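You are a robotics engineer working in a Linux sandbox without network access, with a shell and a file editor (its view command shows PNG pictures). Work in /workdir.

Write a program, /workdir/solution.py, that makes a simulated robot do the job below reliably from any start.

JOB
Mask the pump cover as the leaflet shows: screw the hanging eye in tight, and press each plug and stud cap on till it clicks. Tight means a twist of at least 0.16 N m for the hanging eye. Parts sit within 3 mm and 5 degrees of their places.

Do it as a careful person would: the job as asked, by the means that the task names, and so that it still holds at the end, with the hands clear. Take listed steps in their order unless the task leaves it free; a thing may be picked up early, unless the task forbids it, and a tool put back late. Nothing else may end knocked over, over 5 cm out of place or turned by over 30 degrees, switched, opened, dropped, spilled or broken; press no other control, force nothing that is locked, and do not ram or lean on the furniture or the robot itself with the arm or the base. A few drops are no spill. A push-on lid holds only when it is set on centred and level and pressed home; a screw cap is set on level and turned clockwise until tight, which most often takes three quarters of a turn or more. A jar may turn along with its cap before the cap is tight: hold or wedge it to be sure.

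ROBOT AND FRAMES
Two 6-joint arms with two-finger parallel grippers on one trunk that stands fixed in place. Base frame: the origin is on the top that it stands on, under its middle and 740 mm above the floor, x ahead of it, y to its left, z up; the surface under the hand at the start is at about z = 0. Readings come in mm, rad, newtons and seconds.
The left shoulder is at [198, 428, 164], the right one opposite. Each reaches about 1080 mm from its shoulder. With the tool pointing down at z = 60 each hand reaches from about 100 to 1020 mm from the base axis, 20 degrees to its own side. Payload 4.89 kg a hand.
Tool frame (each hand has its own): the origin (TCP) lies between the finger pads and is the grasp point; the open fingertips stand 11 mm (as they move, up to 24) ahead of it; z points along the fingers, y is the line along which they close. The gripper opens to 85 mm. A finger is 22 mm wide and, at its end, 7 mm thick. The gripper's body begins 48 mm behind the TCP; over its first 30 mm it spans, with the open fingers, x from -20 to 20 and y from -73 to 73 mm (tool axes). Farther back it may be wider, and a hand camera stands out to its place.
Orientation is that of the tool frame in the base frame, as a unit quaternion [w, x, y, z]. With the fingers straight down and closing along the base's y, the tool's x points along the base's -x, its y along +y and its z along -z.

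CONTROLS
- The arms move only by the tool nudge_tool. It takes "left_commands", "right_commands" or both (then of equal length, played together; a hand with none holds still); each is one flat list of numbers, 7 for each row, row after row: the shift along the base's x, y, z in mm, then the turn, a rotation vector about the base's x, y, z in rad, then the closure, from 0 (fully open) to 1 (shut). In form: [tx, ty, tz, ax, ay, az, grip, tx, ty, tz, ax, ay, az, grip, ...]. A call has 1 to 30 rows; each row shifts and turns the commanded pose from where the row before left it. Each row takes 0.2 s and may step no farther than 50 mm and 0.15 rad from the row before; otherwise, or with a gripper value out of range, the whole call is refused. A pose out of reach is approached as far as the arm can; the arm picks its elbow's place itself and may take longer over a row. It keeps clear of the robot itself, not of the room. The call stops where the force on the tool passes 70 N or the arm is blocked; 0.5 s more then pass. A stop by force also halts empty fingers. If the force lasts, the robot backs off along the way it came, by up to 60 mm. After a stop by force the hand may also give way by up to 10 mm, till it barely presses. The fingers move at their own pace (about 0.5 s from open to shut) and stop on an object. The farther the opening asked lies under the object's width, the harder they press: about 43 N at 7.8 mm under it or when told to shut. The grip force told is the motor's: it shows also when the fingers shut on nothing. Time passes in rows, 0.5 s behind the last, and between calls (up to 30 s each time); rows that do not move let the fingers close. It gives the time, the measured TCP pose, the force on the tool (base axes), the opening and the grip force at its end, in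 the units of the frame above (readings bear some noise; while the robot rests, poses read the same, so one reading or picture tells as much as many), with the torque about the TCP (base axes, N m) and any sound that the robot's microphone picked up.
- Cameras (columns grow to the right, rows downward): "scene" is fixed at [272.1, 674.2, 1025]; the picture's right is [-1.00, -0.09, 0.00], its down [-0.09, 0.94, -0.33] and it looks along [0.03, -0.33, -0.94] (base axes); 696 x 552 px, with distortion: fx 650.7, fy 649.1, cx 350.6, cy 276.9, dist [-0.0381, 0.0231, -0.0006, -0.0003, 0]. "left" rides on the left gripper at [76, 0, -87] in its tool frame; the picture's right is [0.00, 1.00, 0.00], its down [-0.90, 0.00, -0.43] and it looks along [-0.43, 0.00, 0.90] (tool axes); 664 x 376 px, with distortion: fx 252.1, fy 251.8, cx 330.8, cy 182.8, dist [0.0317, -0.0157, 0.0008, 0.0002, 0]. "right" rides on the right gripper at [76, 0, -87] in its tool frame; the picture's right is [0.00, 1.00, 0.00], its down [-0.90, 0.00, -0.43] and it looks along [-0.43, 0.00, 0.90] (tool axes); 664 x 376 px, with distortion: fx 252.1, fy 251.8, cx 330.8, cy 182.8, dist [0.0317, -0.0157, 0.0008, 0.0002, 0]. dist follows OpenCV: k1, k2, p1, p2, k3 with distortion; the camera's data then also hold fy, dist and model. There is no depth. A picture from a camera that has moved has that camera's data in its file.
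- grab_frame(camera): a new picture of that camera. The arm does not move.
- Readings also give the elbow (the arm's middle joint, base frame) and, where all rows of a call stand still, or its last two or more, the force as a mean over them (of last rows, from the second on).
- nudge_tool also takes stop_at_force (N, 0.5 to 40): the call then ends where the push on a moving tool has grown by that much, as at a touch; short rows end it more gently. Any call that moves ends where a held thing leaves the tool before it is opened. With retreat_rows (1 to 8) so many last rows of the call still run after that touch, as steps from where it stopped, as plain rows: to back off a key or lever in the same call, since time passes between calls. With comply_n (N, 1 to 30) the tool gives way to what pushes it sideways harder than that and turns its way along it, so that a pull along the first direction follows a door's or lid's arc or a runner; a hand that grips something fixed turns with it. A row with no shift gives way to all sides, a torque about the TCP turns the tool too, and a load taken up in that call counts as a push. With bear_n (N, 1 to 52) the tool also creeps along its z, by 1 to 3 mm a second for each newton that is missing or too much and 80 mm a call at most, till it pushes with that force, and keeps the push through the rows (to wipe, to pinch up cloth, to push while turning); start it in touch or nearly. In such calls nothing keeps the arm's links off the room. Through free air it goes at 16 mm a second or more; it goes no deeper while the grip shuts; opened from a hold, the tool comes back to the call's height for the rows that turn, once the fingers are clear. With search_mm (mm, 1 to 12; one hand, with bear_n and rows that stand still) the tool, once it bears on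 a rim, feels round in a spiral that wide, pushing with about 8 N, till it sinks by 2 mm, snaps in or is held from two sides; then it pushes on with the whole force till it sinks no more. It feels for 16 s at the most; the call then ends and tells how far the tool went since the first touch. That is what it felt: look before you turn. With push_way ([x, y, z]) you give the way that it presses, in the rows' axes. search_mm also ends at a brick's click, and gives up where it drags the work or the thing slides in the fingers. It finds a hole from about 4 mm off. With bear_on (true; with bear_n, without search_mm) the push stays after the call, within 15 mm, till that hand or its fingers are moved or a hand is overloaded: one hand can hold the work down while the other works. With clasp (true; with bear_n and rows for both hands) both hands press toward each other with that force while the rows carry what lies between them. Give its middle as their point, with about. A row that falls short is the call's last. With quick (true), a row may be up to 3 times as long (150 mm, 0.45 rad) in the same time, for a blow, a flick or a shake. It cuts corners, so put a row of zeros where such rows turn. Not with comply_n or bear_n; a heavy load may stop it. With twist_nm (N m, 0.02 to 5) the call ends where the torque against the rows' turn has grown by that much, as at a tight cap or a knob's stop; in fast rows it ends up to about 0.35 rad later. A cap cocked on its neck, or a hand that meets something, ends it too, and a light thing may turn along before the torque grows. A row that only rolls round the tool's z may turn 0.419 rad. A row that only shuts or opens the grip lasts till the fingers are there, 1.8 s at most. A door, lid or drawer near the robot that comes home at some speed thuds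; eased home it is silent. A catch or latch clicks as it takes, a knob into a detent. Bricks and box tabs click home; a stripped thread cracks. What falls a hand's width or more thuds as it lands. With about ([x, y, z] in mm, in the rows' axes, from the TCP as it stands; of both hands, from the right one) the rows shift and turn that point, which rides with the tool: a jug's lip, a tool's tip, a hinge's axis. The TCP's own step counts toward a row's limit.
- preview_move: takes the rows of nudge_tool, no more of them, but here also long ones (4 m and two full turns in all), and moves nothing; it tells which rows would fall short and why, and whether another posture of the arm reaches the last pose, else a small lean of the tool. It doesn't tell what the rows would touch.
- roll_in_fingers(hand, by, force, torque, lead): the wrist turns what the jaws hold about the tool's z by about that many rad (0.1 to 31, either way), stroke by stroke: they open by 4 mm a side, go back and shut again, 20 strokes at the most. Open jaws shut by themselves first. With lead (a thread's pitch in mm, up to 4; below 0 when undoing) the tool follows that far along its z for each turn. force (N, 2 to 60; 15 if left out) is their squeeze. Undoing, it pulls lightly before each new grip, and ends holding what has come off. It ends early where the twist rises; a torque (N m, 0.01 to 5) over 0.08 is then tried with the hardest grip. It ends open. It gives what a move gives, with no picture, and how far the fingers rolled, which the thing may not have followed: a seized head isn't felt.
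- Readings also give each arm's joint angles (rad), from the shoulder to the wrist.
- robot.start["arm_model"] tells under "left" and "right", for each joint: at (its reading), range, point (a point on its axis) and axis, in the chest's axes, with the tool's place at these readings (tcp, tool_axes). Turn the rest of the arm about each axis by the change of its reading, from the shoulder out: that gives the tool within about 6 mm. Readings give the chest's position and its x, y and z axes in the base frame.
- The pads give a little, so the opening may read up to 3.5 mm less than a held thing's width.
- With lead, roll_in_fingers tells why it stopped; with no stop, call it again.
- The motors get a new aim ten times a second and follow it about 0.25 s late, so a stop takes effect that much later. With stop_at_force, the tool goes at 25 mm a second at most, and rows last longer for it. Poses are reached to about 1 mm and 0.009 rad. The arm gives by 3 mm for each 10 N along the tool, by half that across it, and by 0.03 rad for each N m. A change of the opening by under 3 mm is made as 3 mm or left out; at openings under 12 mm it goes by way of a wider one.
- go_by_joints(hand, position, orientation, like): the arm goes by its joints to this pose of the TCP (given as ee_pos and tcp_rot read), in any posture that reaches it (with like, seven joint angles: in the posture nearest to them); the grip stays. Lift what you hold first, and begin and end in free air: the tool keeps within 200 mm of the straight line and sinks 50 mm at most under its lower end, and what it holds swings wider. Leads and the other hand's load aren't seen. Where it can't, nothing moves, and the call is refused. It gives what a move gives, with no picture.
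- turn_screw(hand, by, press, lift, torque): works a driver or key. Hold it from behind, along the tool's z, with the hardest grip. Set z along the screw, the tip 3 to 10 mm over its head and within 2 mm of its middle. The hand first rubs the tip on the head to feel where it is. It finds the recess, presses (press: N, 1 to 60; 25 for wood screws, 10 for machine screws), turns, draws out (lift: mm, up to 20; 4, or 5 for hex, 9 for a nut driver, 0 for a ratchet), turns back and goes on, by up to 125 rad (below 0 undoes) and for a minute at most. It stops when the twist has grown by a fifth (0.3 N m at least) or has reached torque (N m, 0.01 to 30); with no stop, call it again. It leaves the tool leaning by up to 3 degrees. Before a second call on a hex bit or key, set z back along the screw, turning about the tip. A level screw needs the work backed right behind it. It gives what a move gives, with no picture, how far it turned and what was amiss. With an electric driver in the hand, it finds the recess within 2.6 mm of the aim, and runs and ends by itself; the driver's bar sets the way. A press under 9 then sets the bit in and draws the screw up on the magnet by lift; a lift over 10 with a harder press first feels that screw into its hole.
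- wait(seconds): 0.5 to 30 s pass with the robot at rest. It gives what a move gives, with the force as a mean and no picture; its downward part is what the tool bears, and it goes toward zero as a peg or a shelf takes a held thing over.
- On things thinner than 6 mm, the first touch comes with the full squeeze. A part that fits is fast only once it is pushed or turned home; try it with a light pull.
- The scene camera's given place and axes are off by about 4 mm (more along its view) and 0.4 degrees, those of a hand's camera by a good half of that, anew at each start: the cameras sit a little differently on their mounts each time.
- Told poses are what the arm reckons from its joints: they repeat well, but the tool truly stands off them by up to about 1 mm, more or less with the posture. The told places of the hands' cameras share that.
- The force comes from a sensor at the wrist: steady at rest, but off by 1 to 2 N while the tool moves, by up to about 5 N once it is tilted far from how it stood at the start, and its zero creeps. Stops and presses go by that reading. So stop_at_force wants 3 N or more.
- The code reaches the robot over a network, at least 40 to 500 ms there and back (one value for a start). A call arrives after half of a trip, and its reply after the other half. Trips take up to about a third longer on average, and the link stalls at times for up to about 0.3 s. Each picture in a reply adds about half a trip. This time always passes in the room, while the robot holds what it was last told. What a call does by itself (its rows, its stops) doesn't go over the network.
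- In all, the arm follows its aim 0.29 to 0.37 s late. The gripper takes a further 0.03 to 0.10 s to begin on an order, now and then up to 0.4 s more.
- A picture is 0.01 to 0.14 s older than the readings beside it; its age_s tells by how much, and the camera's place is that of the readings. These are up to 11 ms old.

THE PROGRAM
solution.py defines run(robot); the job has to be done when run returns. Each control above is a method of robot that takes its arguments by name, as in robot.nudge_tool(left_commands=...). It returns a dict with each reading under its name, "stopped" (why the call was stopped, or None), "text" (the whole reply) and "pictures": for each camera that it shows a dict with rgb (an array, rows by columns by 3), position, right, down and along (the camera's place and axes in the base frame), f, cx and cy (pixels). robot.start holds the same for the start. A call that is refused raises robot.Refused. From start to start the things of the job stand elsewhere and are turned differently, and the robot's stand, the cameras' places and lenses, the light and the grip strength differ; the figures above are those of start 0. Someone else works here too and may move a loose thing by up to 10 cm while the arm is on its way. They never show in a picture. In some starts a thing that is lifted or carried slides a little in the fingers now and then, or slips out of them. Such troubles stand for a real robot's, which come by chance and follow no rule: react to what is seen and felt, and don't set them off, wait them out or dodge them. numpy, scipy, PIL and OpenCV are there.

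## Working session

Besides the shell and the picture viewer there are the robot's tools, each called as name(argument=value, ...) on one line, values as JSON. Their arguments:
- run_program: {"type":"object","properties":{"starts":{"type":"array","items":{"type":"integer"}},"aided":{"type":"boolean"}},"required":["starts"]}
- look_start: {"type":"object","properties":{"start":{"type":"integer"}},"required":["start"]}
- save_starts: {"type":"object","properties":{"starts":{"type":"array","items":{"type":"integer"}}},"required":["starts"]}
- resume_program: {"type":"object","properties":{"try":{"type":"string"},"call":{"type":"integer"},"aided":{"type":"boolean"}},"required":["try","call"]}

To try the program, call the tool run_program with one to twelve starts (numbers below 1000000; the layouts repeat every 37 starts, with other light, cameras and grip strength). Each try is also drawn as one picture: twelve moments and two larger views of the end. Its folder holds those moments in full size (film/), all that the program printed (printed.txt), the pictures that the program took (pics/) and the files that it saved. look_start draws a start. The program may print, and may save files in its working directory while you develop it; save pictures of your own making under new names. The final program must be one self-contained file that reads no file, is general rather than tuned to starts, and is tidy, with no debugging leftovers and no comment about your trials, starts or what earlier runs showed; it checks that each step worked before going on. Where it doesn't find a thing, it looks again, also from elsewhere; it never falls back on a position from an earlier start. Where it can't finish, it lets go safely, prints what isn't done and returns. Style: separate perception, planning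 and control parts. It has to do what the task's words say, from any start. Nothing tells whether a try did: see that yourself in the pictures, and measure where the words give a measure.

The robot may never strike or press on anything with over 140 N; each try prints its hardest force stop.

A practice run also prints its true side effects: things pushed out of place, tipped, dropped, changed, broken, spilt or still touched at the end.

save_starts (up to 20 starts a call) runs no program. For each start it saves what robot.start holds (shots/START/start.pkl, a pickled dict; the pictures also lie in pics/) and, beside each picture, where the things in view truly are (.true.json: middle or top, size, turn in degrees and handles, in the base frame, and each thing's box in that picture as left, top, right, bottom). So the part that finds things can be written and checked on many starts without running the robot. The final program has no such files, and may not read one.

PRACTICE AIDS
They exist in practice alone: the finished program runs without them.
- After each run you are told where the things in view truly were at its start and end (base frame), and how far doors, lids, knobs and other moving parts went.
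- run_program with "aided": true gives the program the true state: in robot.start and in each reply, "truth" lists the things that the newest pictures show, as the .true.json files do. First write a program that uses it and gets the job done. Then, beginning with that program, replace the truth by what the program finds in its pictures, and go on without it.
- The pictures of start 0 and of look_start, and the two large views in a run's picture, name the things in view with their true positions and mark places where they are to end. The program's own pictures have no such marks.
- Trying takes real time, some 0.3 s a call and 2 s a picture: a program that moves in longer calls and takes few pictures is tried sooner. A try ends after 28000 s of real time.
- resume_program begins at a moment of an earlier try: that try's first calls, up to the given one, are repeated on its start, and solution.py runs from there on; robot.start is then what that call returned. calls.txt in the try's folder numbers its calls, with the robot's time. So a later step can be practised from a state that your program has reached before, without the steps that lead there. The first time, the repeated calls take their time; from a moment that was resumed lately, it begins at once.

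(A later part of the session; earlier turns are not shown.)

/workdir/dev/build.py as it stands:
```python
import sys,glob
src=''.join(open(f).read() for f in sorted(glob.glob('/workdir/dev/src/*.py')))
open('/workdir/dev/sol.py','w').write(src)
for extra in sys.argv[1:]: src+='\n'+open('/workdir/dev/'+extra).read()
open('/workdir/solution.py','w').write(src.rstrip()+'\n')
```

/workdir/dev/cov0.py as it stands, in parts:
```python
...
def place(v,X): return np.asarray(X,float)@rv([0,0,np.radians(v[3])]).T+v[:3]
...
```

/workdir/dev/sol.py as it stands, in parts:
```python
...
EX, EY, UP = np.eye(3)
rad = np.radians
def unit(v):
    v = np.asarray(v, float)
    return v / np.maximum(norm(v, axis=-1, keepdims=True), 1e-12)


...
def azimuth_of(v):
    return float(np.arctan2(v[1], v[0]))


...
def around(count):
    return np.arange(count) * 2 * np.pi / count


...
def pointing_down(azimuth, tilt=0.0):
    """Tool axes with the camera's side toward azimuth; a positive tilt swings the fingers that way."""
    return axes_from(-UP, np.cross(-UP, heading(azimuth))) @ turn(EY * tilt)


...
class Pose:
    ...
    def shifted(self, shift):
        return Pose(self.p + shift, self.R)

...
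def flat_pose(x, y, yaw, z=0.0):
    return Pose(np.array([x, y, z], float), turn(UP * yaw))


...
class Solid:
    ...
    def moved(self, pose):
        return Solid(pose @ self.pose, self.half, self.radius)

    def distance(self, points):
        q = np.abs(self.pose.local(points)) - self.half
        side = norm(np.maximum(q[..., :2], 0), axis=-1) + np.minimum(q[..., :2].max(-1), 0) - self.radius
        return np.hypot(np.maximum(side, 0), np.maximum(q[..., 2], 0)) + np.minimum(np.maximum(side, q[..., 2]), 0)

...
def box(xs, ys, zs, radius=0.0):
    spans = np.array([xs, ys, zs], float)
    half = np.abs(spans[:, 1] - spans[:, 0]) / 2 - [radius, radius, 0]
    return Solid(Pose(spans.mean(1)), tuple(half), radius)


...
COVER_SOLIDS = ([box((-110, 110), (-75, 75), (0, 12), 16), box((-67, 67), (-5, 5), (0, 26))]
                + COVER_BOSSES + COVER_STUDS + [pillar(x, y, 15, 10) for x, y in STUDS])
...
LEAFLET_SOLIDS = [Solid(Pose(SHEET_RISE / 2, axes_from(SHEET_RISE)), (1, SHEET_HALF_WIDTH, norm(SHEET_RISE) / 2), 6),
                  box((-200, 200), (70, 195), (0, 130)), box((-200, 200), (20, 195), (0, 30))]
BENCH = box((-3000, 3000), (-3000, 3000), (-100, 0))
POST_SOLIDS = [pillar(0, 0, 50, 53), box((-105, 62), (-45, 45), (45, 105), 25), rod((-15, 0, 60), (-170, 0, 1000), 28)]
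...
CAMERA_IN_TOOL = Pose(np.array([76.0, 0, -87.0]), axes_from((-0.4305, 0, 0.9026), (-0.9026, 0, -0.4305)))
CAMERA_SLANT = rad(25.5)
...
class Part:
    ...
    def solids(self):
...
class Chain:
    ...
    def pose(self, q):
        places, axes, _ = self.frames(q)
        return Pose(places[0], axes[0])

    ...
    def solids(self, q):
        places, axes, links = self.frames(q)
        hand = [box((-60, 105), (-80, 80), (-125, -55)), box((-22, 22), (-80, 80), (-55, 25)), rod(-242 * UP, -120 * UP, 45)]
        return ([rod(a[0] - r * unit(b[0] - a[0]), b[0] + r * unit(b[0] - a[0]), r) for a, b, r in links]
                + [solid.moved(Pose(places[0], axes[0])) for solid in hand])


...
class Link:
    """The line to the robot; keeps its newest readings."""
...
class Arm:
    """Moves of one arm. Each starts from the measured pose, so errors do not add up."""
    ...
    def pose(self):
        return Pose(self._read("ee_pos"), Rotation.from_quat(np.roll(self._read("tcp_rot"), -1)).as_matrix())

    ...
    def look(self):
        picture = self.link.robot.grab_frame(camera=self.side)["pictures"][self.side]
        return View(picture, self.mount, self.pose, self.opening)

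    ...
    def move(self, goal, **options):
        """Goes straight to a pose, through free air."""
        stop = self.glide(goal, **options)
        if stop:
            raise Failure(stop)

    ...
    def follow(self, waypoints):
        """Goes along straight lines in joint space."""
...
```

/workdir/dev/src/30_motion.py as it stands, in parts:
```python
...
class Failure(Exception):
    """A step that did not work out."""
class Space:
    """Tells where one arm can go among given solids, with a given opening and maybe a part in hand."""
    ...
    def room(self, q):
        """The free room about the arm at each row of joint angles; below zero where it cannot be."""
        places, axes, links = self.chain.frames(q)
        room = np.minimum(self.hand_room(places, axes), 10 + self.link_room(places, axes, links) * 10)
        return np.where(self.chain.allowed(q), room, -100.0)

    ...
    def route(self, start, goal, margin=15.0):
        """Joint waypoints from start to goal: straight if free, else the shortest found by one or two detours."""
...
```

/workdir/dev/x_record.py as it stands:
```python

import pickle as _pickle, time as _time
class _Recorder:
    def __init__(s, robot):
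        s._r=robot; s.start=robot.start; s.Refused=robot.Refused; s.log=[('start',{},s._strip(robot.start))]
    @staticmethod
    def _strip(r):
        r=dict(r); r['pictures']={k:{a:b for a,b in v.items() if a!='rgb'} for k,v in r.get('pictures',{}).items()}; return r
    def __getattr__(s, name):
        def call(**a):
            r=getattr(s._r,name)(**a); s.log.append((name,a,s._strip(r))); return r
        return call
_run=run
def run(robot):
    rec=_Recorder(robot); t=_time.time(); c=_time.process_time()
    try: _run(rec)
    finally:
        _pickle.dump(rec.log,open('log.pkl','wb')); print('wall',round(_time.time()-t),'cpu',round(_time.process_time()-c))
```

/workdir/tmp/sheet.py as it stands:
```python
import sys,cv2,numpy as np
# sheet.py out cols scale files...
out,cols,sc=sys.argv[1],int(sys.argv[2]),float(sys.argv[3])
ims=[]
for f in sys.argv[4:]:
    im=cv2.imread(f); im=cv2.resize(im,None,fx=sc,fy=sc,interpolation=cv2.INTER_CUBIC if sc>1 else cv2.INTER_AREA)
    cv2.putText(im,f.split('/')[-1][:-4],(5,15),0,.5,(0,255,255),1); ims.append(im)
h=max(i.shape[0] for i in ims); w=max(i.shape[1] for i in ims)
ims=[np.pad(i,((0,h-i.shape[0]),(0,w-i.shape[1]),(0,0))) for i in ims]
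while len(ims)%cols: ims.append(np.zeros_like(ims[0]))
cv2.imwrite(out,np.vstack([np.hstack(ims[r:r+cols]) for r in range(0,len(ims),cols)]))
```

View /workdir/tmp/a.png

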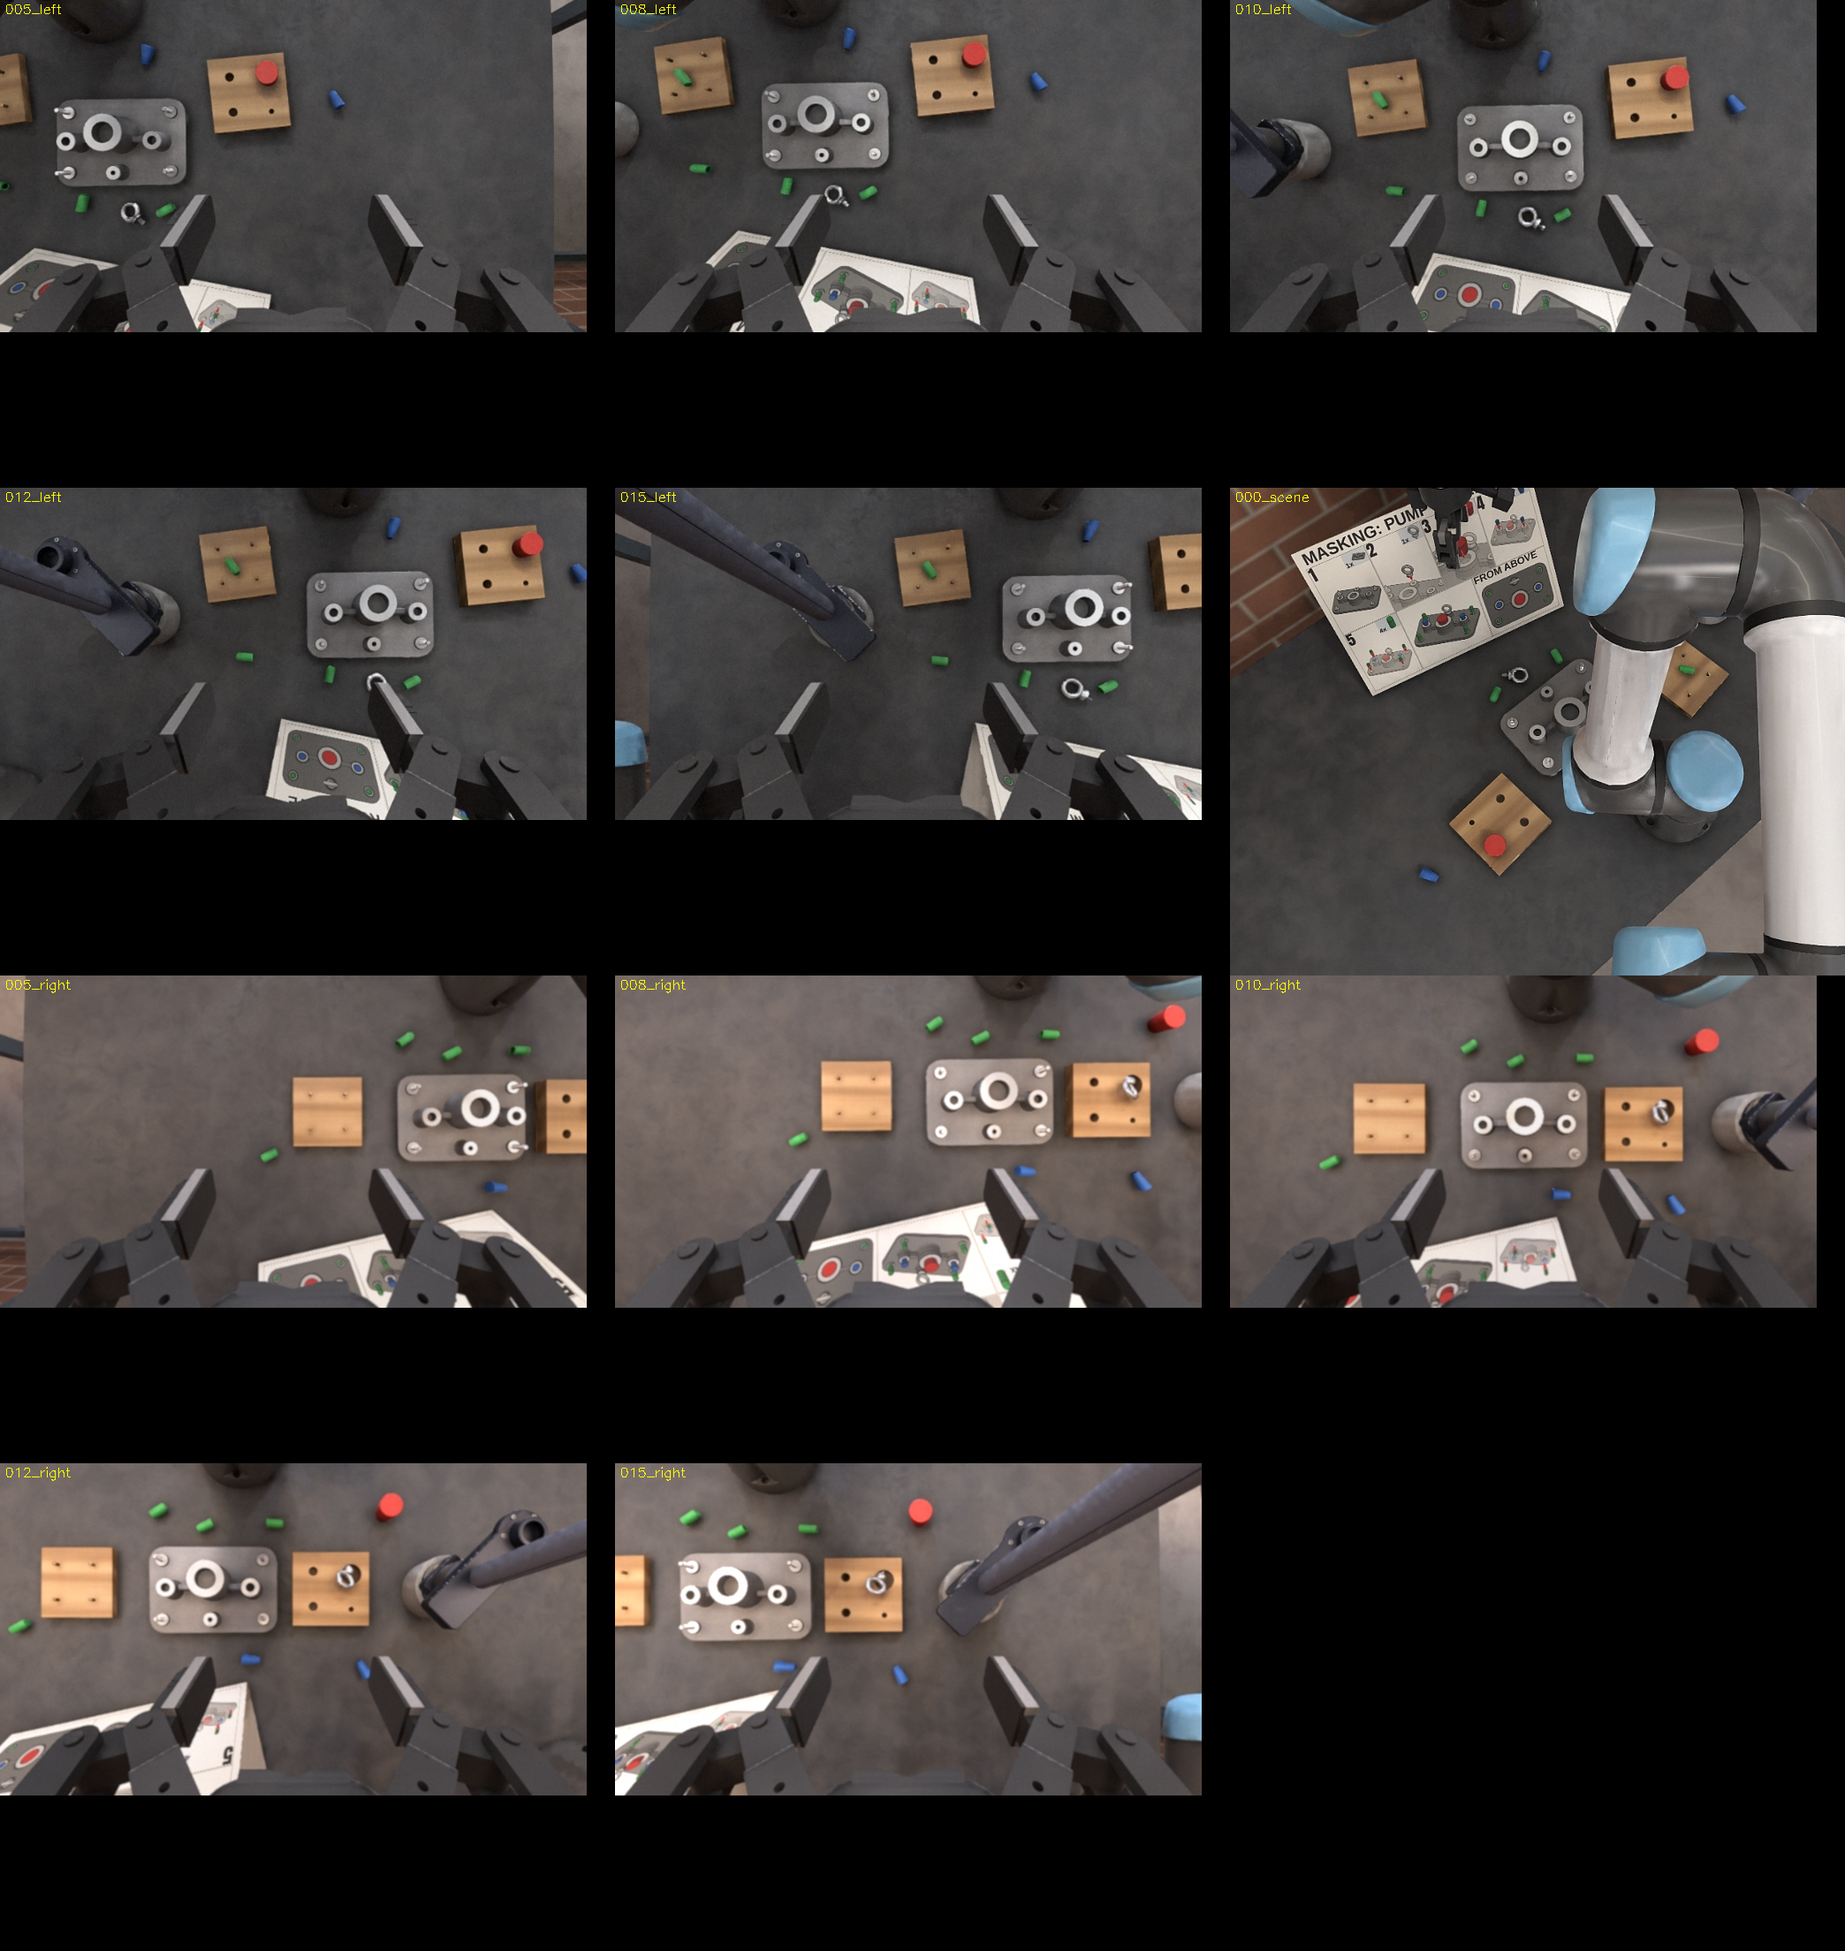

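```bash
cd /workdir && cat >> dev/src/30_motion.py <<'EOF'
def camera_pose(place, axes):
    """The tool pose with these axes that brings the camera to a place."""
    return Pose(place - axes @ CAMERA_IN_TOOL.p, axes)


def viewpoints(space, start, target, distance, count, variety=0.0):
    """Joint angles from which the camera sees a target, over the fingertips, from well spread directions.

    With variety the hand is also turned differently from view to view.
    """
    options = []
    for azimuth, tilt, aside, farther in product(around(12), rad([-12, 18, 48]), (-0.45, 0, 0.45), (1, 1.3, 1.7)):
        axes = pointing_down(azimuth, tilt)
        offset = axes @ np.array([-0.3, aside, 0.954]) * distance * farther
        q = space.chain.joints(camera_pose(target - offset, axes))
        if q is not None:
            options.append((q, offset, axes, farther))
    joints, offsets, axes, farther = map(np.array, zip(*options))
    lines = target - offsets[:, None] * np.linspace(0.2, 1, 12)[:, None]
    hidden = np.min([solid.distance(lines).min(1) for solid in space.solids + space.chain.solids(start)[:2]], 0) < 8
    merit = np.where(space.room(joints) > 20, 0.0, -np.inf) - 0.6 * (farther - 1) - 1.5 * hidden
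    sights, chosen = unit(offsets), []
    for _ in range(count):
        gain = merit - 0.08 * np.abs(joints - (joints[chosen[-1]] if chosen else start)).max(1)
        if chosen:
            gain += np.arccos(np.clip(sights @ sights[chosen].T, -1, 1)).min(1).clip(0, 0.7)
            gain += variety * norm(axes[:, None] - axes[chosen], axis=(2, 3)).min(1)
        else:
            gain -= np.arccos(-sights[:, 2].clip(-1, 1))
        if not np.isfinite(gain.max()):
            raise Failure("no place to look from")
        chosen.append(int(gain.argmax()))
    return list(joints[chosen])


EOF
cat > dev/x_survey.py <<'EOF'
def run(robot):
    link=Link(robot); sc=robot.start['pictures']['scene']
    aim=np.array(sc['position'])+np.array(sc['along'])*(100-sc['position'][2])/sc['along'][2]
    m=1 if aim[1]>0 else -1
    near,far=[Arm(link,s) for s in ('left','right')[::m]]
    U,V=unit([1,m,0]),unit([1,-m,0]); F=flat_pose(0,0,azimuth_of(V))
    far.move(far.pose.shifted(UP*max(400-far.pose.p[2],1)))
    q=far.joints; far.follow([q,np.array([max(q[0],np.pi/4),-.4,1.0,.6,np.pi/2,q[5]])])
    wall=box((480,900),(-2000,2000),(0,2000)).moved(F)
    unknown=[box((-330,160),(-900,900),(0,70)).moved(F),box((160,480),(-900,900),(0,150)).moved(F),box((230,480),(-900,900),(0,280)).moved(F)]
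    fixed=[BENCH,wall]+POST_SOLIDS+far.chain.solids(far.joints)
    sp=Space(near.chain,fixed+unknown,85)
    for u,v in [(680,30),(530,70),(390,20),(250,70),(110,50)]:
        g=near.chain.joints(camera_pose(u*U+v*V+400*UP,pointing_down(azimuth_of(-V),CAMERA_SLANT)))
        near.follow(sp.route(near.joints,g)); near.look()
    T={(t['name'],tuple(t['centre'])):t for n,a,r in robot.log for t in r.get('truth',[])}.values()
    get=lambda n:[t for t in T if t['name']==n]
    fp=lambda t,d=0:flat_pose(*t['centre'][:2],rad(t['yaw']+d))
    c=fp(get('pump cover')[0]); lf=fp(get('leaflet')[0])
    if lf.R[:,1]@V<0: lf=fp(get('leaflet')[0],180)
    lf=lf@Pose(np.array([0,-96.,0]))
    sol=fixed+[s.moved(c) for s in COVER_SOLIDS]+[s.moved(lf) for s in LEAFLET_SOLIDS]
    sol+=[box((-65,65),(-65,65),(0,21)).moved(fp(t)) for t in get('peg board')+get('plug block')]
    sp=Space(near.chain,sol,85)
    odd=max(get('stud cap'),key=lambda t:abs(t['tilt']-90)+t['centre'][2])
    for p,d,n,va in [(c.p+30*UP,200,4,.4),(np.array(get('hanging eye')[0]['centre']),175,3,0),(np.array(odd['centre']),175,3,0)]:
        for g in viewpoints(sp,near.joints,p,d,n,va):
            near.follow(sp.route(near.joints,g)); near.look()
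EOF
python3 dev/build.py x_survey.py x_record.py
```

```text
(no output)
```

run_program(starts=[4,22], aided=true)

```text
start 4: the program ran to its end; ended at 59 s after 33 calls; force stops 0; side effects: none; picture: runs/016_start4/film.png
truly, at the start (base frame, mm): pump cover middle [272.0, -270.0, 25.0], turned -45.0 degrees; large plug middle [-37.0, -155.0, 17.0], turned -119.0 degrees; small plug middle [313.0, -138.0, 7.0], turned 59.0 degrees; small plug middle [184.0, 14.0, 7.0], turned -177.0 degrees; stud cap middle [552.0, -460.0, 7.0], turned 162.0 degrees; stud cap middle [242.0, -434.0, 7.0], turned 169.0 degrees; stud cap middle [114.0, -278.0, 7.0], turned 132.0 degrees; stud cap middle [204.0, -360.0, 7.0], turned -17.0 degrees; hanging eye middle [97.0, -124.0, 25.0], turned 104.0 degrees; leaflet middle [576.0, -147.0, 133.0], turned -32.0 degrees; peg board middle [428.0, -442.0, 11.0], turned -45.0 degrees
truly, at the end (base frame, mm): pump cover middle [272.0, -270.0, 25.0], turned -45.0 degrees; large plug middle [-37.0, -155.0, 17.0], turned -119.0 degrees; small plug middle [313.0, -138.0, 7.0], turned 59.0 degrees; small plug middle [184.0, 14.0, 7.0], turned -177.0 degrees; stud cap middle [552.0, -460.0, 7.0], turned 162.0 degrees; stud cap middle [114.0, -278.0, 7.0], turned 132.0 degrees; hanging eye middle [97.0, -124.0, 25.0], turned 104.0 degrees; peg board middle [428.0, -442.0, 11.0], turned -45.0 degrees; leaflet middle [576.0, -147.0, 133.0], turned -32.0 degrees
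wall 73 cpu 1

start 22: the program ran to its end; ended at 43 s after 32 calls; force stops 0; side effects: none; picture: runs/016_start22/film.png
truly, at the start (base frame, mm): pump cover middle [283.0, -193.0, 25.0], turned -53.0 degrees; large plug middle [-17.0, -114.0, 17.0], turned 53.0 degrees; small plug middle [65.0, 72.0, 7.0], turned -31.0 degrees; small plug middle [165.0, -312.0, 7.0], turned -138.0 degrees; stud cap middle [351.0, -336.0, 7.0], turned -133.0 degrees; stud cap middle [214.0, -337.0, 7.0], turned -10.0 degrees; stud cap middle [525.0, -405.0, 7.0], turned 74.0 degrees; stud cap middle [562.0, -397.0, 7.0], turned -150.0 degrees; hanging eye middle [158.0, 101.0, 13.0], turned 102.0 degrees; leaflet middle [564.0, -46.0, 133.0], turned -55.0 degrees; peg board middle [428.0, -371.0, 11.0], turned -45.0 degrees; plug block middle [188.0, 12.0, 11.0], turned -33.0 degrees
truly, at the end (base frame, mm): pump cover middle [283.0, -193.0, 25.0], turned -53.0 degrees; large plug middle [-17.0, -114.0, 17.0], turned 53.0 degrees; small plug middle [65.0, 72.0, 7.0], turned -31.0 degrees; small plug middle [165.0, -312.0, 7.0], turned -138.0 degrees; stud cap middle [351.0, -336.0, 7.0], turned -133.0 degrees; stud cap middle [214.0, -337.0, 7.0], turned -10.0 degrees; stud cap middle [525.0, -405.0, 7.0], turned 74.0 degrees; stud cap middle [562.0, -397.0, 7.0], turned -150.0 degrees; hanging eye middle [158.0, 101.0, 13.0], turned 102.0 degrees; peg board middle [428.0, -371.0, 11.0], turned -45.0 degrees; leaflet middle [564.0, -46.0, 133.0], turned -55.0 degrees
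wall 58 cpu 1
```

```bash
cd /workdir && python3 tmp/sheet.py tmp/a.png 4 0.7 $(ls runs/016_start4/pics/*right.png | tail -10)  $(ls runs/016_start22/pics/*right.png | tail -10)
```

```text
(no output)
```

View /workdir/tmp/a.png

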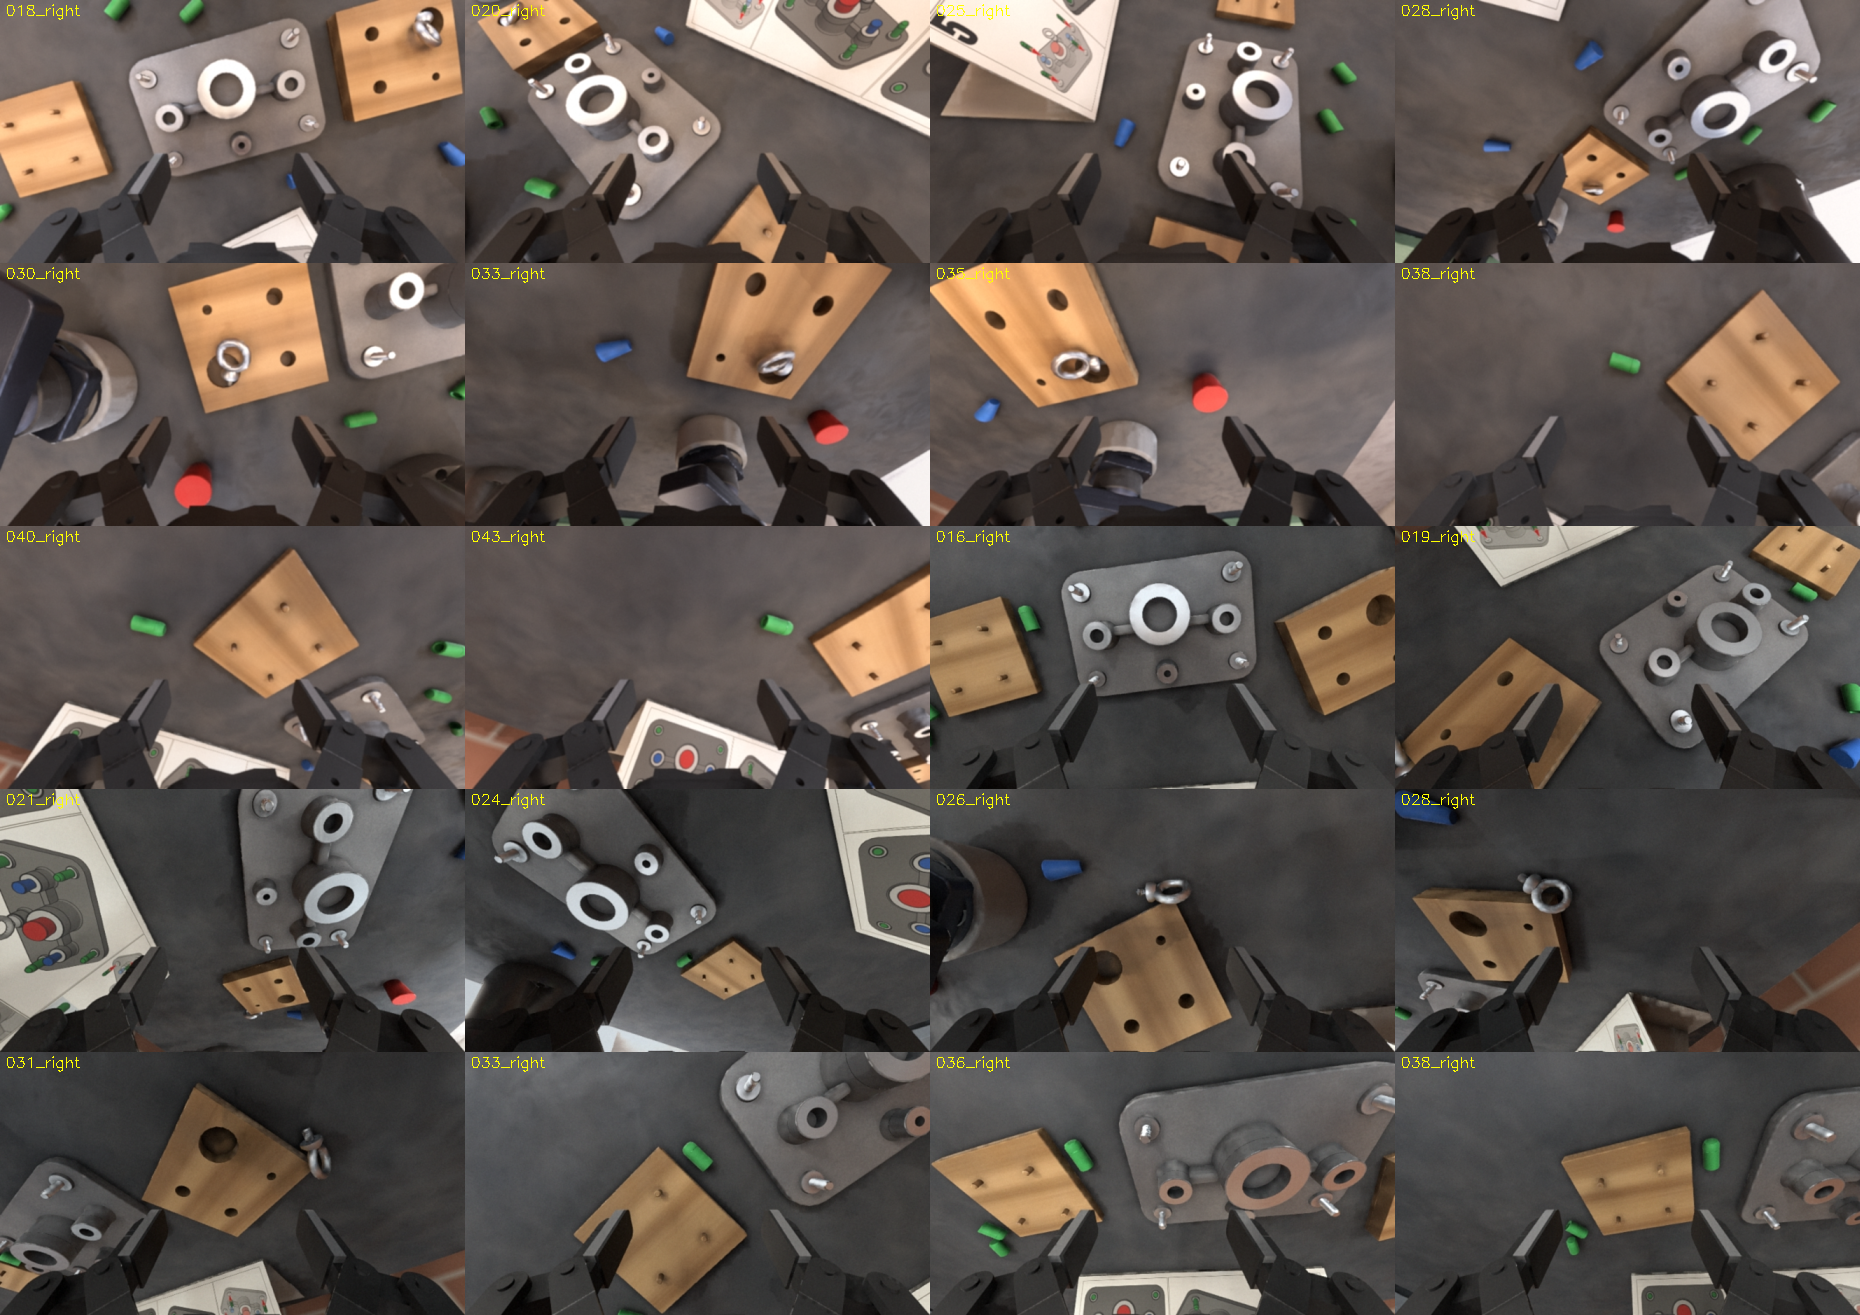

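run_program(starts=[0,1,2,3,5,6,7,8,9,10,11,12], aided=true)

```text
start 0: the program ran to its end; ended at 60 s after 33 calls; force stops 0; side effects: none; picture: runs/017_start0/film.png
truly, at the start (base frame, mm): pump cover middle [270.0, 276.0, 25.0], turned -134.0 degrees; large plug middle [370.0, 534.0, 22.0], turned -129.0 degrees; small plug middle [192.0, 412.0, 7.0], turned -130.0 degrees; small plug middle [479.0, 592.0, 7.0], turned 91.0 degrees; stud cap middle [46.0, 164.0, 19.0], turned 4.0 degrees; stud cap middle [296.0, 153.0, 7.0], turned 121.0 degrees; stud cap middle [407.0, 245.0, 7.0], turned 73.0 degrees; hanging eye middle [372.0, 201.0, 8.0], turned -79.0 degrees; leaflet middle [520.0, 72.0, 133.0], turned -147.0 degrees
truly, at the end (base frame, mm): pump cover middle [270.0, 276.0, 25.0], turned -134.0 degrees; large plug middle [370.0, 534.0, 22.0], turned -129.0 degrees; small plug middle [192.0, 412.0, 7.0], turned -130.0 degrees; small plug middle [479.0, 592.0, 7.0], turned 91.0 degrees; stud cap middle [46.0, 164.0, 19.0], turned 4.0 degrees; stud cap middle [296.0, 153.0, 7.0], turned 121.0 degrees; stud cap middle [407.0, 245.0, 7.0], turned 73.0 degrees; stud cap middle [168.0, 68.0, 7.0], turned -140.0 degrees; hanging eye middle [372.0, 201.0, 8.0], turned -79.0 degrees; peg board middle [44.0, 174.0, 11.0], turned -127.0 degrees; leaflet middle [520.0, 72.0, 133.0], turned -147.0 degrees; plug block middle [368.0, 491.0, 11.0], turned -129.0 degrees
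wall 79 cpu 1

start 1: the program ran to its end; ended at 47 s after 32 calls; force stops 0; side effects: none; picture: runs/017_start1/film.png
truly, at the start (base frame, mm): pump cover middle [332.0, 190.0, 25.0], turned 129.0 degrees; large plug middle [456.0, 269.0, 17.0], turned 113.0 degrees; small plug middle [356.0, 357.0, 7.0], turned 5.0 degrees; small plug middle [206.0, 317.0, 7.0], turned -70.0 degrees; stud cap middle [126.0, 178.0, 7.0], turned 21.0 degrees; stud cap middle [217.0, 271.0, 7.0], turned -111.0 degrees; stud cap middle [120.0, 226.0, 7.0], turned -132.0 degrees; stud cap middle [288.0, 367.0, 7.0], turned -89.0 degrees; hanging eye middle [427.0, 415.0, 8.0], turned 96.0 degrees; leaflet middle [504.0, -2.0, 133.0], turned -136.0 degrees; peg board middle [159.0, 103.0, 11.0], turned -135.0 degrees
truly, at the end (base frame, mm): pump cover middle [332.0, 190.0, 25.0], turned 129.0 degrees; large plug middle [456.0, 269.0, 17.0], turned 113.0 degrees; small plug middle [356.0, 357.0, 7.0], turned 5.0 degrees; small plug middle [206.0, 317.0, 7.0], turned -70.0 degrees; stud cap middle [126.0, 178.0, 7.0], turned 21.0 degrees; stud cap middle [217.0, 271.0, 7.0], turned -111.0 degrees; stud cap middle [120.0, 226.0, 7.0], turned -132.0 degrees; stud cap middle [288.0, 367.0, 7.0], turned -89.0 degrees; hanging eye middle [427.0, 415.0, 8.0], turned 96.0 degrees; peg board middle [159.0, 103.0, 11.0], turned -135.0 degrees; leaflet middle [504.0, -2.0, 133.0], turned -136.0 degrees; plug block middle [533.0, 388.0, 11.0], turned -145.0 degrees
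wall 64 cpu 1

start 2: the program ran to its end; ended at 53 s after 32 calls; force stops 0; side effects: none; picture: runs/017_start2/film.png
truly, at the start (base frame, mm): pump cover middle [286.0, 193.0, 25.0], turned -135.0 degrees; large plug middle [215.0, 309.0, 17.0], turned 153.0 degrees; small plug middle [455.0, 557.0, 7.0], turned 43.0 degrees; small plug middle [529.0, 415.0, 7.0], turned -16.0 degrees; stud cap middle [146.0, 169.0, 7.0], turned -118.0 degrees; stud cap middle [410.0, 169.0, 7.0], turned 37.0 degrees; stud cap middle [108.0, -30.0, 7.0], turned -119.0 degrees; hanging eye middle [312.0, 381.0, 8.0], turned 57.0 degrees; leaflet middle [521.0, 37.0, 133.0], turned -127.0 degrees; plug block middle [363.0, 448.0, 11.0], turned -124.0 degrees; peg board middle [63.0, 117.0, 11.0], turned -134.0 degrees
truly, at the end (base frame, mm): pump cover middle [286.0, 193.0, 25.0], turned -135.0 degrees; large plug middle [215.0, 309.0, 17.0], turned 153.0 degrees; small plug middle [455.0, 557.0, 7.0], turned 43.0 degrees; small plug middle [529.0, 415.0, 7.0], turned -16.0 degrees; stud cap middle [146.0, 169.0, 7.0], turned -118.0 degrees; stud cap middle [410.0, 169.0, 7.0], turned 37.0 degrees; stud cap middle [108.0, -30.0, 7.0], turned -119.0 degrees; stud cap middle [80.0, 58.0, 19.0], turned 76.0 degrees; hanging eye middle [312.0, 381.0, 8.0], turned 57.0 degrees; peg board middle [63.0, 117.0, 11.0], turned -134.0 degrees
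wall 69 cpu 1

start 3: the program ran to its end; ended at 55 s after 33 calls; force stops 0; side effects: none; picture: runs/017_start3/film.png
truly, at the start (base frame, mm): pump cover middle [277.0, 255.0, 25.0], turned 43.0 degrees; large plug middle [590.0, 423.0, 17.0], turned -156.0 degrees; small plug middle [512.0, 332.0, 7.0], turned -116.0 degrees; small plug middle [498.0, 471.0, 7.0], turned -2.0 degrees; stud cap middle [322.0, 147.0, 7.0], turned 118.0 degrees; stud cap middle [213.0, 354.0, 7.0], turned -2.0 degrees; stud cap middle [67.0, 243.0, 19.0], turned -110.0 degrees; hanging eye middle [297.0, 577.0, 8.0], turned 151.0 degrees; leaflet middle [523.0, 88.0, 133.0], turned -151.0 degrees; plug block middle [360.0, 519.0, 11.0], turned -116.0 degrees
truly, at the end (base frame, mm): pump cover middle [277.0, 255.0, 25.0], turned 43.0 degrees; large plug middle [590.0, 423.0, 17.0], turned -156.0 degrees; small plug middle [512.0, 332.0, 7.0], turned -116.0 degrees; small plug middle [498.0, 471.0, 7.0], turned -2.0 degrees; stud cap middle [322.0, 147.0, 7.0], turned 118.0 degrees; stud cap middle [126.0, 312.0, 7.0], turned 14.0 degrees; stud cap middle [213.0, 354.0, 7.0], turned -2.0 degrees; stud cap middle [67.0, 243.0, 19.0], turned -110.0 degrees; hanging eye middle [297.0, 577.0, 8.0], turned 151.0 degrees; peg board middle [45.0, 190.0, 11.0], turned -164.0 degrees
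wall 71 cpu 1

start 5: the program ran to its end; ended at 46 s after 33 calls; force stops 0; side effects: none; picture: runs/017_start5/film.png
truly, at the start (base frame, mm): pump cover middle [314.0, 204.0, 25.0], turned -130.0 degrees; large plug middle [488.0, 262.0, 17.0], turned 178.0 degrees; small plug middle [326.0, 468.0, 7.0], turned -114.0 degrees; small plug middle [309.0, 397.0, 7.0], turned -85.0 degrees; stud cap middle [177.0, -47.0, 7.0], turned 38.0 degrees; stud cap middle [55.0, 143.0, 7.0], turned 178.0 degrees; stud cap middle [119.0, 174.0, 7.0], turned 84.0 degrees; stud cap middle [112.0, 137.0, 15.0], turned 131.0 degrees; hanging eye middle [550.0, 407.0, 8.0], turned -172.0 degrees; leaflet middle [576.0, 79.0, 133.0], turned -129.0 degrees; plug block middle [455.0, 386.0, 11.0], turned -140.0 degrees; peg board middle [133.0, 66.0, 11.0], turned -139.0 degrees
truly, at the end (base frame, mm): pump cover middle [314.0, 204.0, 25.0], turned -130.0 degrees; large plug middle [488.0, 262.0, 17.0], turned 178.0 degrees; small plug middle [326.0, 468.0, 7.0], turned -114.0 degrees; small plug middle [309.0, 397.0, 7.0], turned -85.0 degrees; stud cap middle [177.0, -47.0, 7.0], turned 38.0 degrees; stud cap middle [55.0, 143.0, 7.0], turned 178.0 degrees; stud cap middle [119.0, 174.0, 7.0], turned 84.0 degrees; stud cap middle [112.0, 137.0, 15.0], turned 131.0 degrees; hanging eye middle [550.0, 407.0, 8.0], turned -172.0 degrees; peg board middle [133.0, 66.0, 11.0], turned -139.0 degrees
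wall 67 cpu 1

start 6: the program ran to its end; ended at 51 s after 33 calls; force stops 0; side effects: none; picture: runs/017_start6/film.png
truly, at the start (base frame, mm): pump cover middle [266.0, -274.0, 25.0], turned -45.0 degrees; large plug middle [216.0, -396.0, 17.0], turned -173.0 degrees; small plug middle [223.0, -85.0, 7.0], turned 161.0 degrees; small plug middle [130.0, 11.0, 7.0], turned 118.0 degrees; stud cap middle [453.0, -311.0, 7.0], turned 108.0 degrees; stud cap middle [468.0, -362.0, 19.0], turned -17.0 degrees; stud cap middle [426.0, -256.0, 7.0], turned -31.0 degrees; stud cap middle [364.0, -525.0, 7.0], turned 50.0 degrees; hanging eye middle [312.0, -131.0, 8.0], turned 122.0 degrees; peg board middle [482.0, -441.0, 11.0], turned -38.0 degrees; leaflet middle [464.0, -30.0, 133.0], turned -42.0 degrees
truly, at the end (base frame, mm): pump cover middle [266.0, -274.0, 25.0], turned -45.0 degrees; large plug middle [216.0, -396.0, 17.0], turned -173.0 degrees; small plug middle [223.0, -85.0, 7.0], turned 161.0 degrees; small plug middle [130.0, 11.0, 7.0], turned 118.0 degrees; stud cap middle [453.0, -311.0, 7.0], turned 108.0 degrees; stud cap middle [468.0, -362.0, 19.0], turned -17.0 degrees; stud cap middle [426.0, -256.0, 7.0], turned -31.0 degrees; hanging eye middle [312.0, -131.0, 8.0], turned 122.0 degrees; peg board middle [482.0, -441.0, 11.0], turned -38.0 degrees; leaflet middle [464.0, -30.0, 133.0], turned -42.0 degrees; plug block middle [120.0, -134.0, 11.0], turned -45.0 degrees
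wall 68 cpu 1

start 7: the program ran to its end; ended at 55 s after 33 calls; force stops 0; side effects: none; picture: runs/017_start7/film.png
truly, at the start (base frame, mm): pump cover middle [247.0, 247.0, 25.0], turned -135.0 degrees; large plug middle [325.0, 161.0, 17.0], turned 75.0 degrees; small plug middle [333.0, 427.0, 7.0], turned 21.0 degrees; stud cap middle [108.0, -25.0, 7.0], turned -144.0 degrees; stud cap middle [201.0, 366.0, 7.0], turned -2.0 degrees; stud cap middle [165.0, 9.0, 7.0], turned -165.0 degrees; stud cap middle [280.0, 108.0, 7.0], turned 118.0 degrees; hanging eye middle [576.0, 361.0, 8.0], turned -133.0 degrees; leaflet middle [432.0, -6.0, 133.0], turned -120.0 degrees; peg board middle [88.0, 103.0, 11.0], turned -135.0 degrees; plug block middle [449.0, 378.0, 11.0], turned -135.0 degrees
truly, at the end (base frame, mm): pump cover middle [247.0, 247.0, 25.0], turned -135.0 degrees; large plug middle [325.0, 161.0, 17.0], turned 75.0 degrees; small plug middle [333.0, 427.0, 7.0], turned 21.0 degrees; small plug middle [386.0, 581.0, 7.0], turned -63.0 degrees; stud cap middle [108.0, -25.0, 7.0], turned -144.0 degrees; stud cap middle [201.0, 366.0, 7.0], turned -2.0 degrees; stud cap middle [165.0, 9.0, 7.0], turned -165.0 degrees; stud cap middle [280.0, 108.0, 7.0], turned 118.0 degrees; hanging eye middle [576.0, 361.0, 8.0], turned -133.0 degrees; peg board middle [88.0, 103.0, 11.0], turned -135.0 degrees; leaflet middle [432.0, -6.0, 133.0], turned -120.0 degrees
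wall 75 cpu 2

start 8: the program ran to its end; ended at 47 s after 32 calls; force stops 0; side effects: none; picture: runs/017_start8/film.png
truly, at the start (base frame, mm): pump cover middle [283.0, -212.0, 25.0], turned -45.0 degrees; large plug middle [13.0, -133.0, 17.0], turned 139.0 degrees; small plug middle [85.0, -227.0, 7.0], turned -16.0 degrees; small plug middle [175.0, -349.0, 7.0], turned -81.0 degrees; stud cap middle [227.0, -296.0, 7.0], turned -44.0 degrees; stud cap middle [558.0, -356.0, 7.0], turned 9.0 degrees; stud cap middle [484.0, -395.0, 19.0], turned 147.0 degrees; stud cap middle [381.0, -491.0, 7.0], turned 162.0 degrees; hanging eye middle [346.0, -100.0, 8.0], turned 33.0 degrees; leaflet middle [488.0, -10.0, 133.0], turned -37.0 degrees; plug block middle [120.0, -64.0, 11.0], turned -45.0 degrees
truly, at the end (base frame, mm): pump cover middle [283.0, -212.0, 25.0], turned -45.0 degrees; large plug middle [13.0, -133.0, 17.0], turned 139.0 degrees; small plug middle [85.0, -227.0, 7.0], turned -16.0 degrees; small plug middle [175.0, -349.0, 7.0], turned -81.0 degrees; stud cap middle [558.0, -356.0, 7.0], turned 9.0 degrees; stud cap middle [484.0, -395.0, 19.0], turned 147.0 degrees; stud cap middle [381.0, -491.0, 7.0], turned 162.0 degrees; hanging eye middle [346.0, -100.0, 8.0], turned 33.0 degrees; peg board middle [432.0, -397.0, 11.0], turned -56.0 degrees; leaflet middle [488.0, -10.0, 133.0], turned -37.0 degrees; plug block middle [120.0, -64.0, 11.0], turned -45.0 degrees
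wall 65 cpu 1

start 9: the program ran to its end; ended at 51 s after 33 calls; force stops 0; side effects: none; picture: runs/017_start9/film.png
truly, at the start (base frame, mm): pump cover middle [239.0, 316.0, 25.0], turned -116.0 degrees; large plug middle [483.0, 555.0, 17.0], turned -127.0 degrees; small plug middle [479.0, 350.0, 7.0], turned 16.0 degrees; small plug middle [305.0, 533.0, 7.0], turned -55.0 degrees; stud cap middle [280.0, 139.0, 7.0], turned -172.0 degrees; stud cap middle [72.0, 228.0, 14.0], turned 103.0 degrees; stud cap middle [144.0, 109.0, 7.0], turned -57.0 degrees; hanging eye middle [576.0, 427.0, 8.0], turned -17.0 degrees; leaflet middle [382.0, 37.0, 133.0], turned -131.0 degrees
truly, at the end (base frame, mm): pump cover middle [239.0, 316.0, 25.0], turned -116.0 degrees; large plug middle [483.0, 555.0, 17.0], turned -127.0 degrees; small plug middle [479.0, 350.0, 7.0], turned 16.0 degrees; small plug middle [305.0, 533.0, 7.0], turned -55.0 degrees; stud cap middle [280.0, 139.0, 7.0], turned -172.0 degrees; stud cap middle [72.0, 228.0, 14.0], turned 103.0 degrees; stud cap middle [144.0, 109.0, 7.0], turned -57.0 degrees; stud cap middle [105.0, 2.0, 7.0], turned -135.0 degrees; hanging eye middle [576.0, 427.0, 8.0], turned -17.0 degrees; peg board middle [86.0, 152.0, 11.0], turned -142.0 degrees; leaflet middle [382.0, 37.0, 133.0], turned -131.0 degrees; plug block middle [431.0, 445.0, 11.0], turned -135.0 degrees
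wall 73 cpu 1

start 10: the program ran to its end; ended at 48 s after 32 calls; force stops 0; side effects: none; picture: runs/017_start10/film.png
truly, at the start (base frame, mm): pump cover middle [283.0, -212.0, 25.0], turned -45.0 degrees; large plug middle [148.0, 93.0, 17.0], turned 83.0 degrees; small plug middle [404.0, -161.0, 7.0], turned 17.0 degrees; stud cap middle [258.0, -348.0, 7.0], turned 128.0 degrees; stud cap middle [205.0, -287.0, 7.0], turned 171.0 degrees; stud cap middle [334.0, -407.0, 7.0], turned -31.0 degrees; stud cap middle [548.0, -367.0, 7.0], turned 165.0 degrees; hanging eye middle [111.0, -213.0, 8.0], turned 13.0 degrees; leaflet middle [456.0, 17.0, 133.0], turned -56.0 degrees; plug block middle [120.0, -64.0, 11.0], turned -45.0 degrees; peg board middle [428.0, -371.0, 11.0], turned -45.0 degrees
truly, at the end (base frame, mm): pump cover middle [283.0, -212.0, 25.0], turned -45.0 degrees; large plug middle [148.0, 93.0, 17.0], turned 83.0 degrees; small plug middle [404.0, -161.0, 7.0], turned 17.0 degrees; stud cap middle [258.0, -348.0, 7.0], turned 128.0 degrees; stud cap middle [205.0, -287.0, 7.0], turned 171.0 degrees; stud cap middle [334.0, -407.0, 7.0], turned -31.0 degrees; stud cap middle [548.0, -367.0, 7.0], turned 165.0 degrees; hanging eye middle [111.0, -213.0, 8.0], turned 13.0 degrees; peg board middle [428.0, -371.0, 11.0], turned -45.0 degrees; plug block middle [120.0, -64.0, 11.0], turned -45.0 degrees; leaflet middle [456.0, 17.0, 133.0], turned -56.0 degrees
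wall 66 cpu 1

start 11: the program ran to its end; ended at 48 s after 33 calls; force stops 0; side effects: none; picture: runs/017_start11/film.png
truly, at the start (base frame, mm): pump cover middle [274.0, 344.0, 25.0], turned 140.0 degrees; large plug middle [570.0, 490.0, 17.0], turned -167.0 degrees; small plug middle [430.0, 205.0, 7.0], turned 103.0 degrees; small plug middle [244.0, 198.0, 7.0], turned 30.0 degrees; stud cap middle [151.0, 30.0, 7.0], turned -161.0 degrees; stud cap middle [163.0, 101.0, 7.0], turned -77.0 degrees; stud cap middle [10.0, 175.0, 13.0], turned 144.0 degrees; stud cap middle [97.0, 205.0, 13.0], turned 65.0 degrees; hanging eye middle [507.0, 341.0, 8.0], turned 109.0 degrees; leaflet middle [526.0, 65.0, 133.0], turned -129.0 degrees; plug block middle [431.0, 445.0, 11.0], turned -135.0 degrees
truly, at the end (base frame, mm): pump cover middle [274.0, 344.0, 25.0], turned 140.0 degrees; large plug middle [570.0, 490.0, 17.0], turned -167.0 degrees; small plug middle [430.0, 205.0, 7.0], turned 103.0 degrees; small plug middle [244.0, 198.0, 7.0], turned 30.0 degrees; stud cap middle [151.0, 30.0, 7.0], turned -161.0 degrees; stud cap middle [163.0, 101.0, 7.0], turned -77.0 degrees; stud cap middle [10.0, 175.0, 13.0], turned 144.0 degrees; stud cap middle [97.0, 205.0, 13.0], turned 65.0 degrees; hanging eye middle [507.0, 341.0, 8.0], turned 109.0 degrees; peg board middle [70.0, 142.0, 11.0], turned -120.0 degrees; leaflet middle [526.0, 65.0, 133.0], turned -129.0 degrees; plug block middle [431.0, 445.0, 11.0], turned -135.0 degrees
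wall 67 cpu 1

start 12: the program ran to its end; ended at 50 s after 32 calls; force stops 0; side effects: none; picture: runs/017_start12/film.png
truly, at the start (base frame, mm): pump cover middle [283.0, 212.0, 25.0], turned -135.0 degrees; large plug middle [590.0, 333.0, 17.0], turned 2.0 degrees; small plug middle [242.0, 348.0, 7.0], turned 19.0 degrees; small plug middle [467.0, 196.0, 7.0], turned -172.0 degrees; stud cap middle [232.0, 57.0, 7.0], turned 117.0 degrees; stud cap middle [390.0, 177.0, 7.0], turned 179.0 degrees; stud cap middle [164.0, -60.0, 7.0], turned -66.0 degrees; hanging eye middle [408.0, 411.0, 36.0], turned -47.0 degrees; leaflet middle [534.0, 19.0, 133.0], turned -122.0 degrees; plug block middle [416.0, 371.0, 11.0], turned -135.0 degrees; peg board middle [124.0, 67.0, 11.0], turned -135.0 degrees
truly, at the end (base frame, mm): pump cover middle [283.0, 212.0, 25.0], turned -135.0 degrees; large plug middle [590.0, 333.0, 17.0], turned 2.0 degrees; small plug middle [242.0, 348.0, 7.0], turned 19.0 degrees; small plug middle [467.0, 196.0, 7.0], turned -172.0 degrees; stud cap middle [232.0, 57.0, 7.0], turned 117.0 degrees; stud cap middle [125.0, 218.0, 7.0], turned 3.0 degrees; stud cap middle [390.0, 177.0, 7.0], turned 179.0 degrees; stud cap middle [164.0, -60.0, 7.0], turned -66.0 degrees; hanging eye middle [408.0, 411.0, 36.0], turned -47.0 degrees; peg board middle [124.0, 67.0, 11.0], turned -135.0 degrees; leaflet middle [534.0, 19.0, 133.0], turned -122.0 degrees; plug block middle [416.0, 371.0, 11.0], turned -135.0 degrees
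wall 70 cpu 1
```

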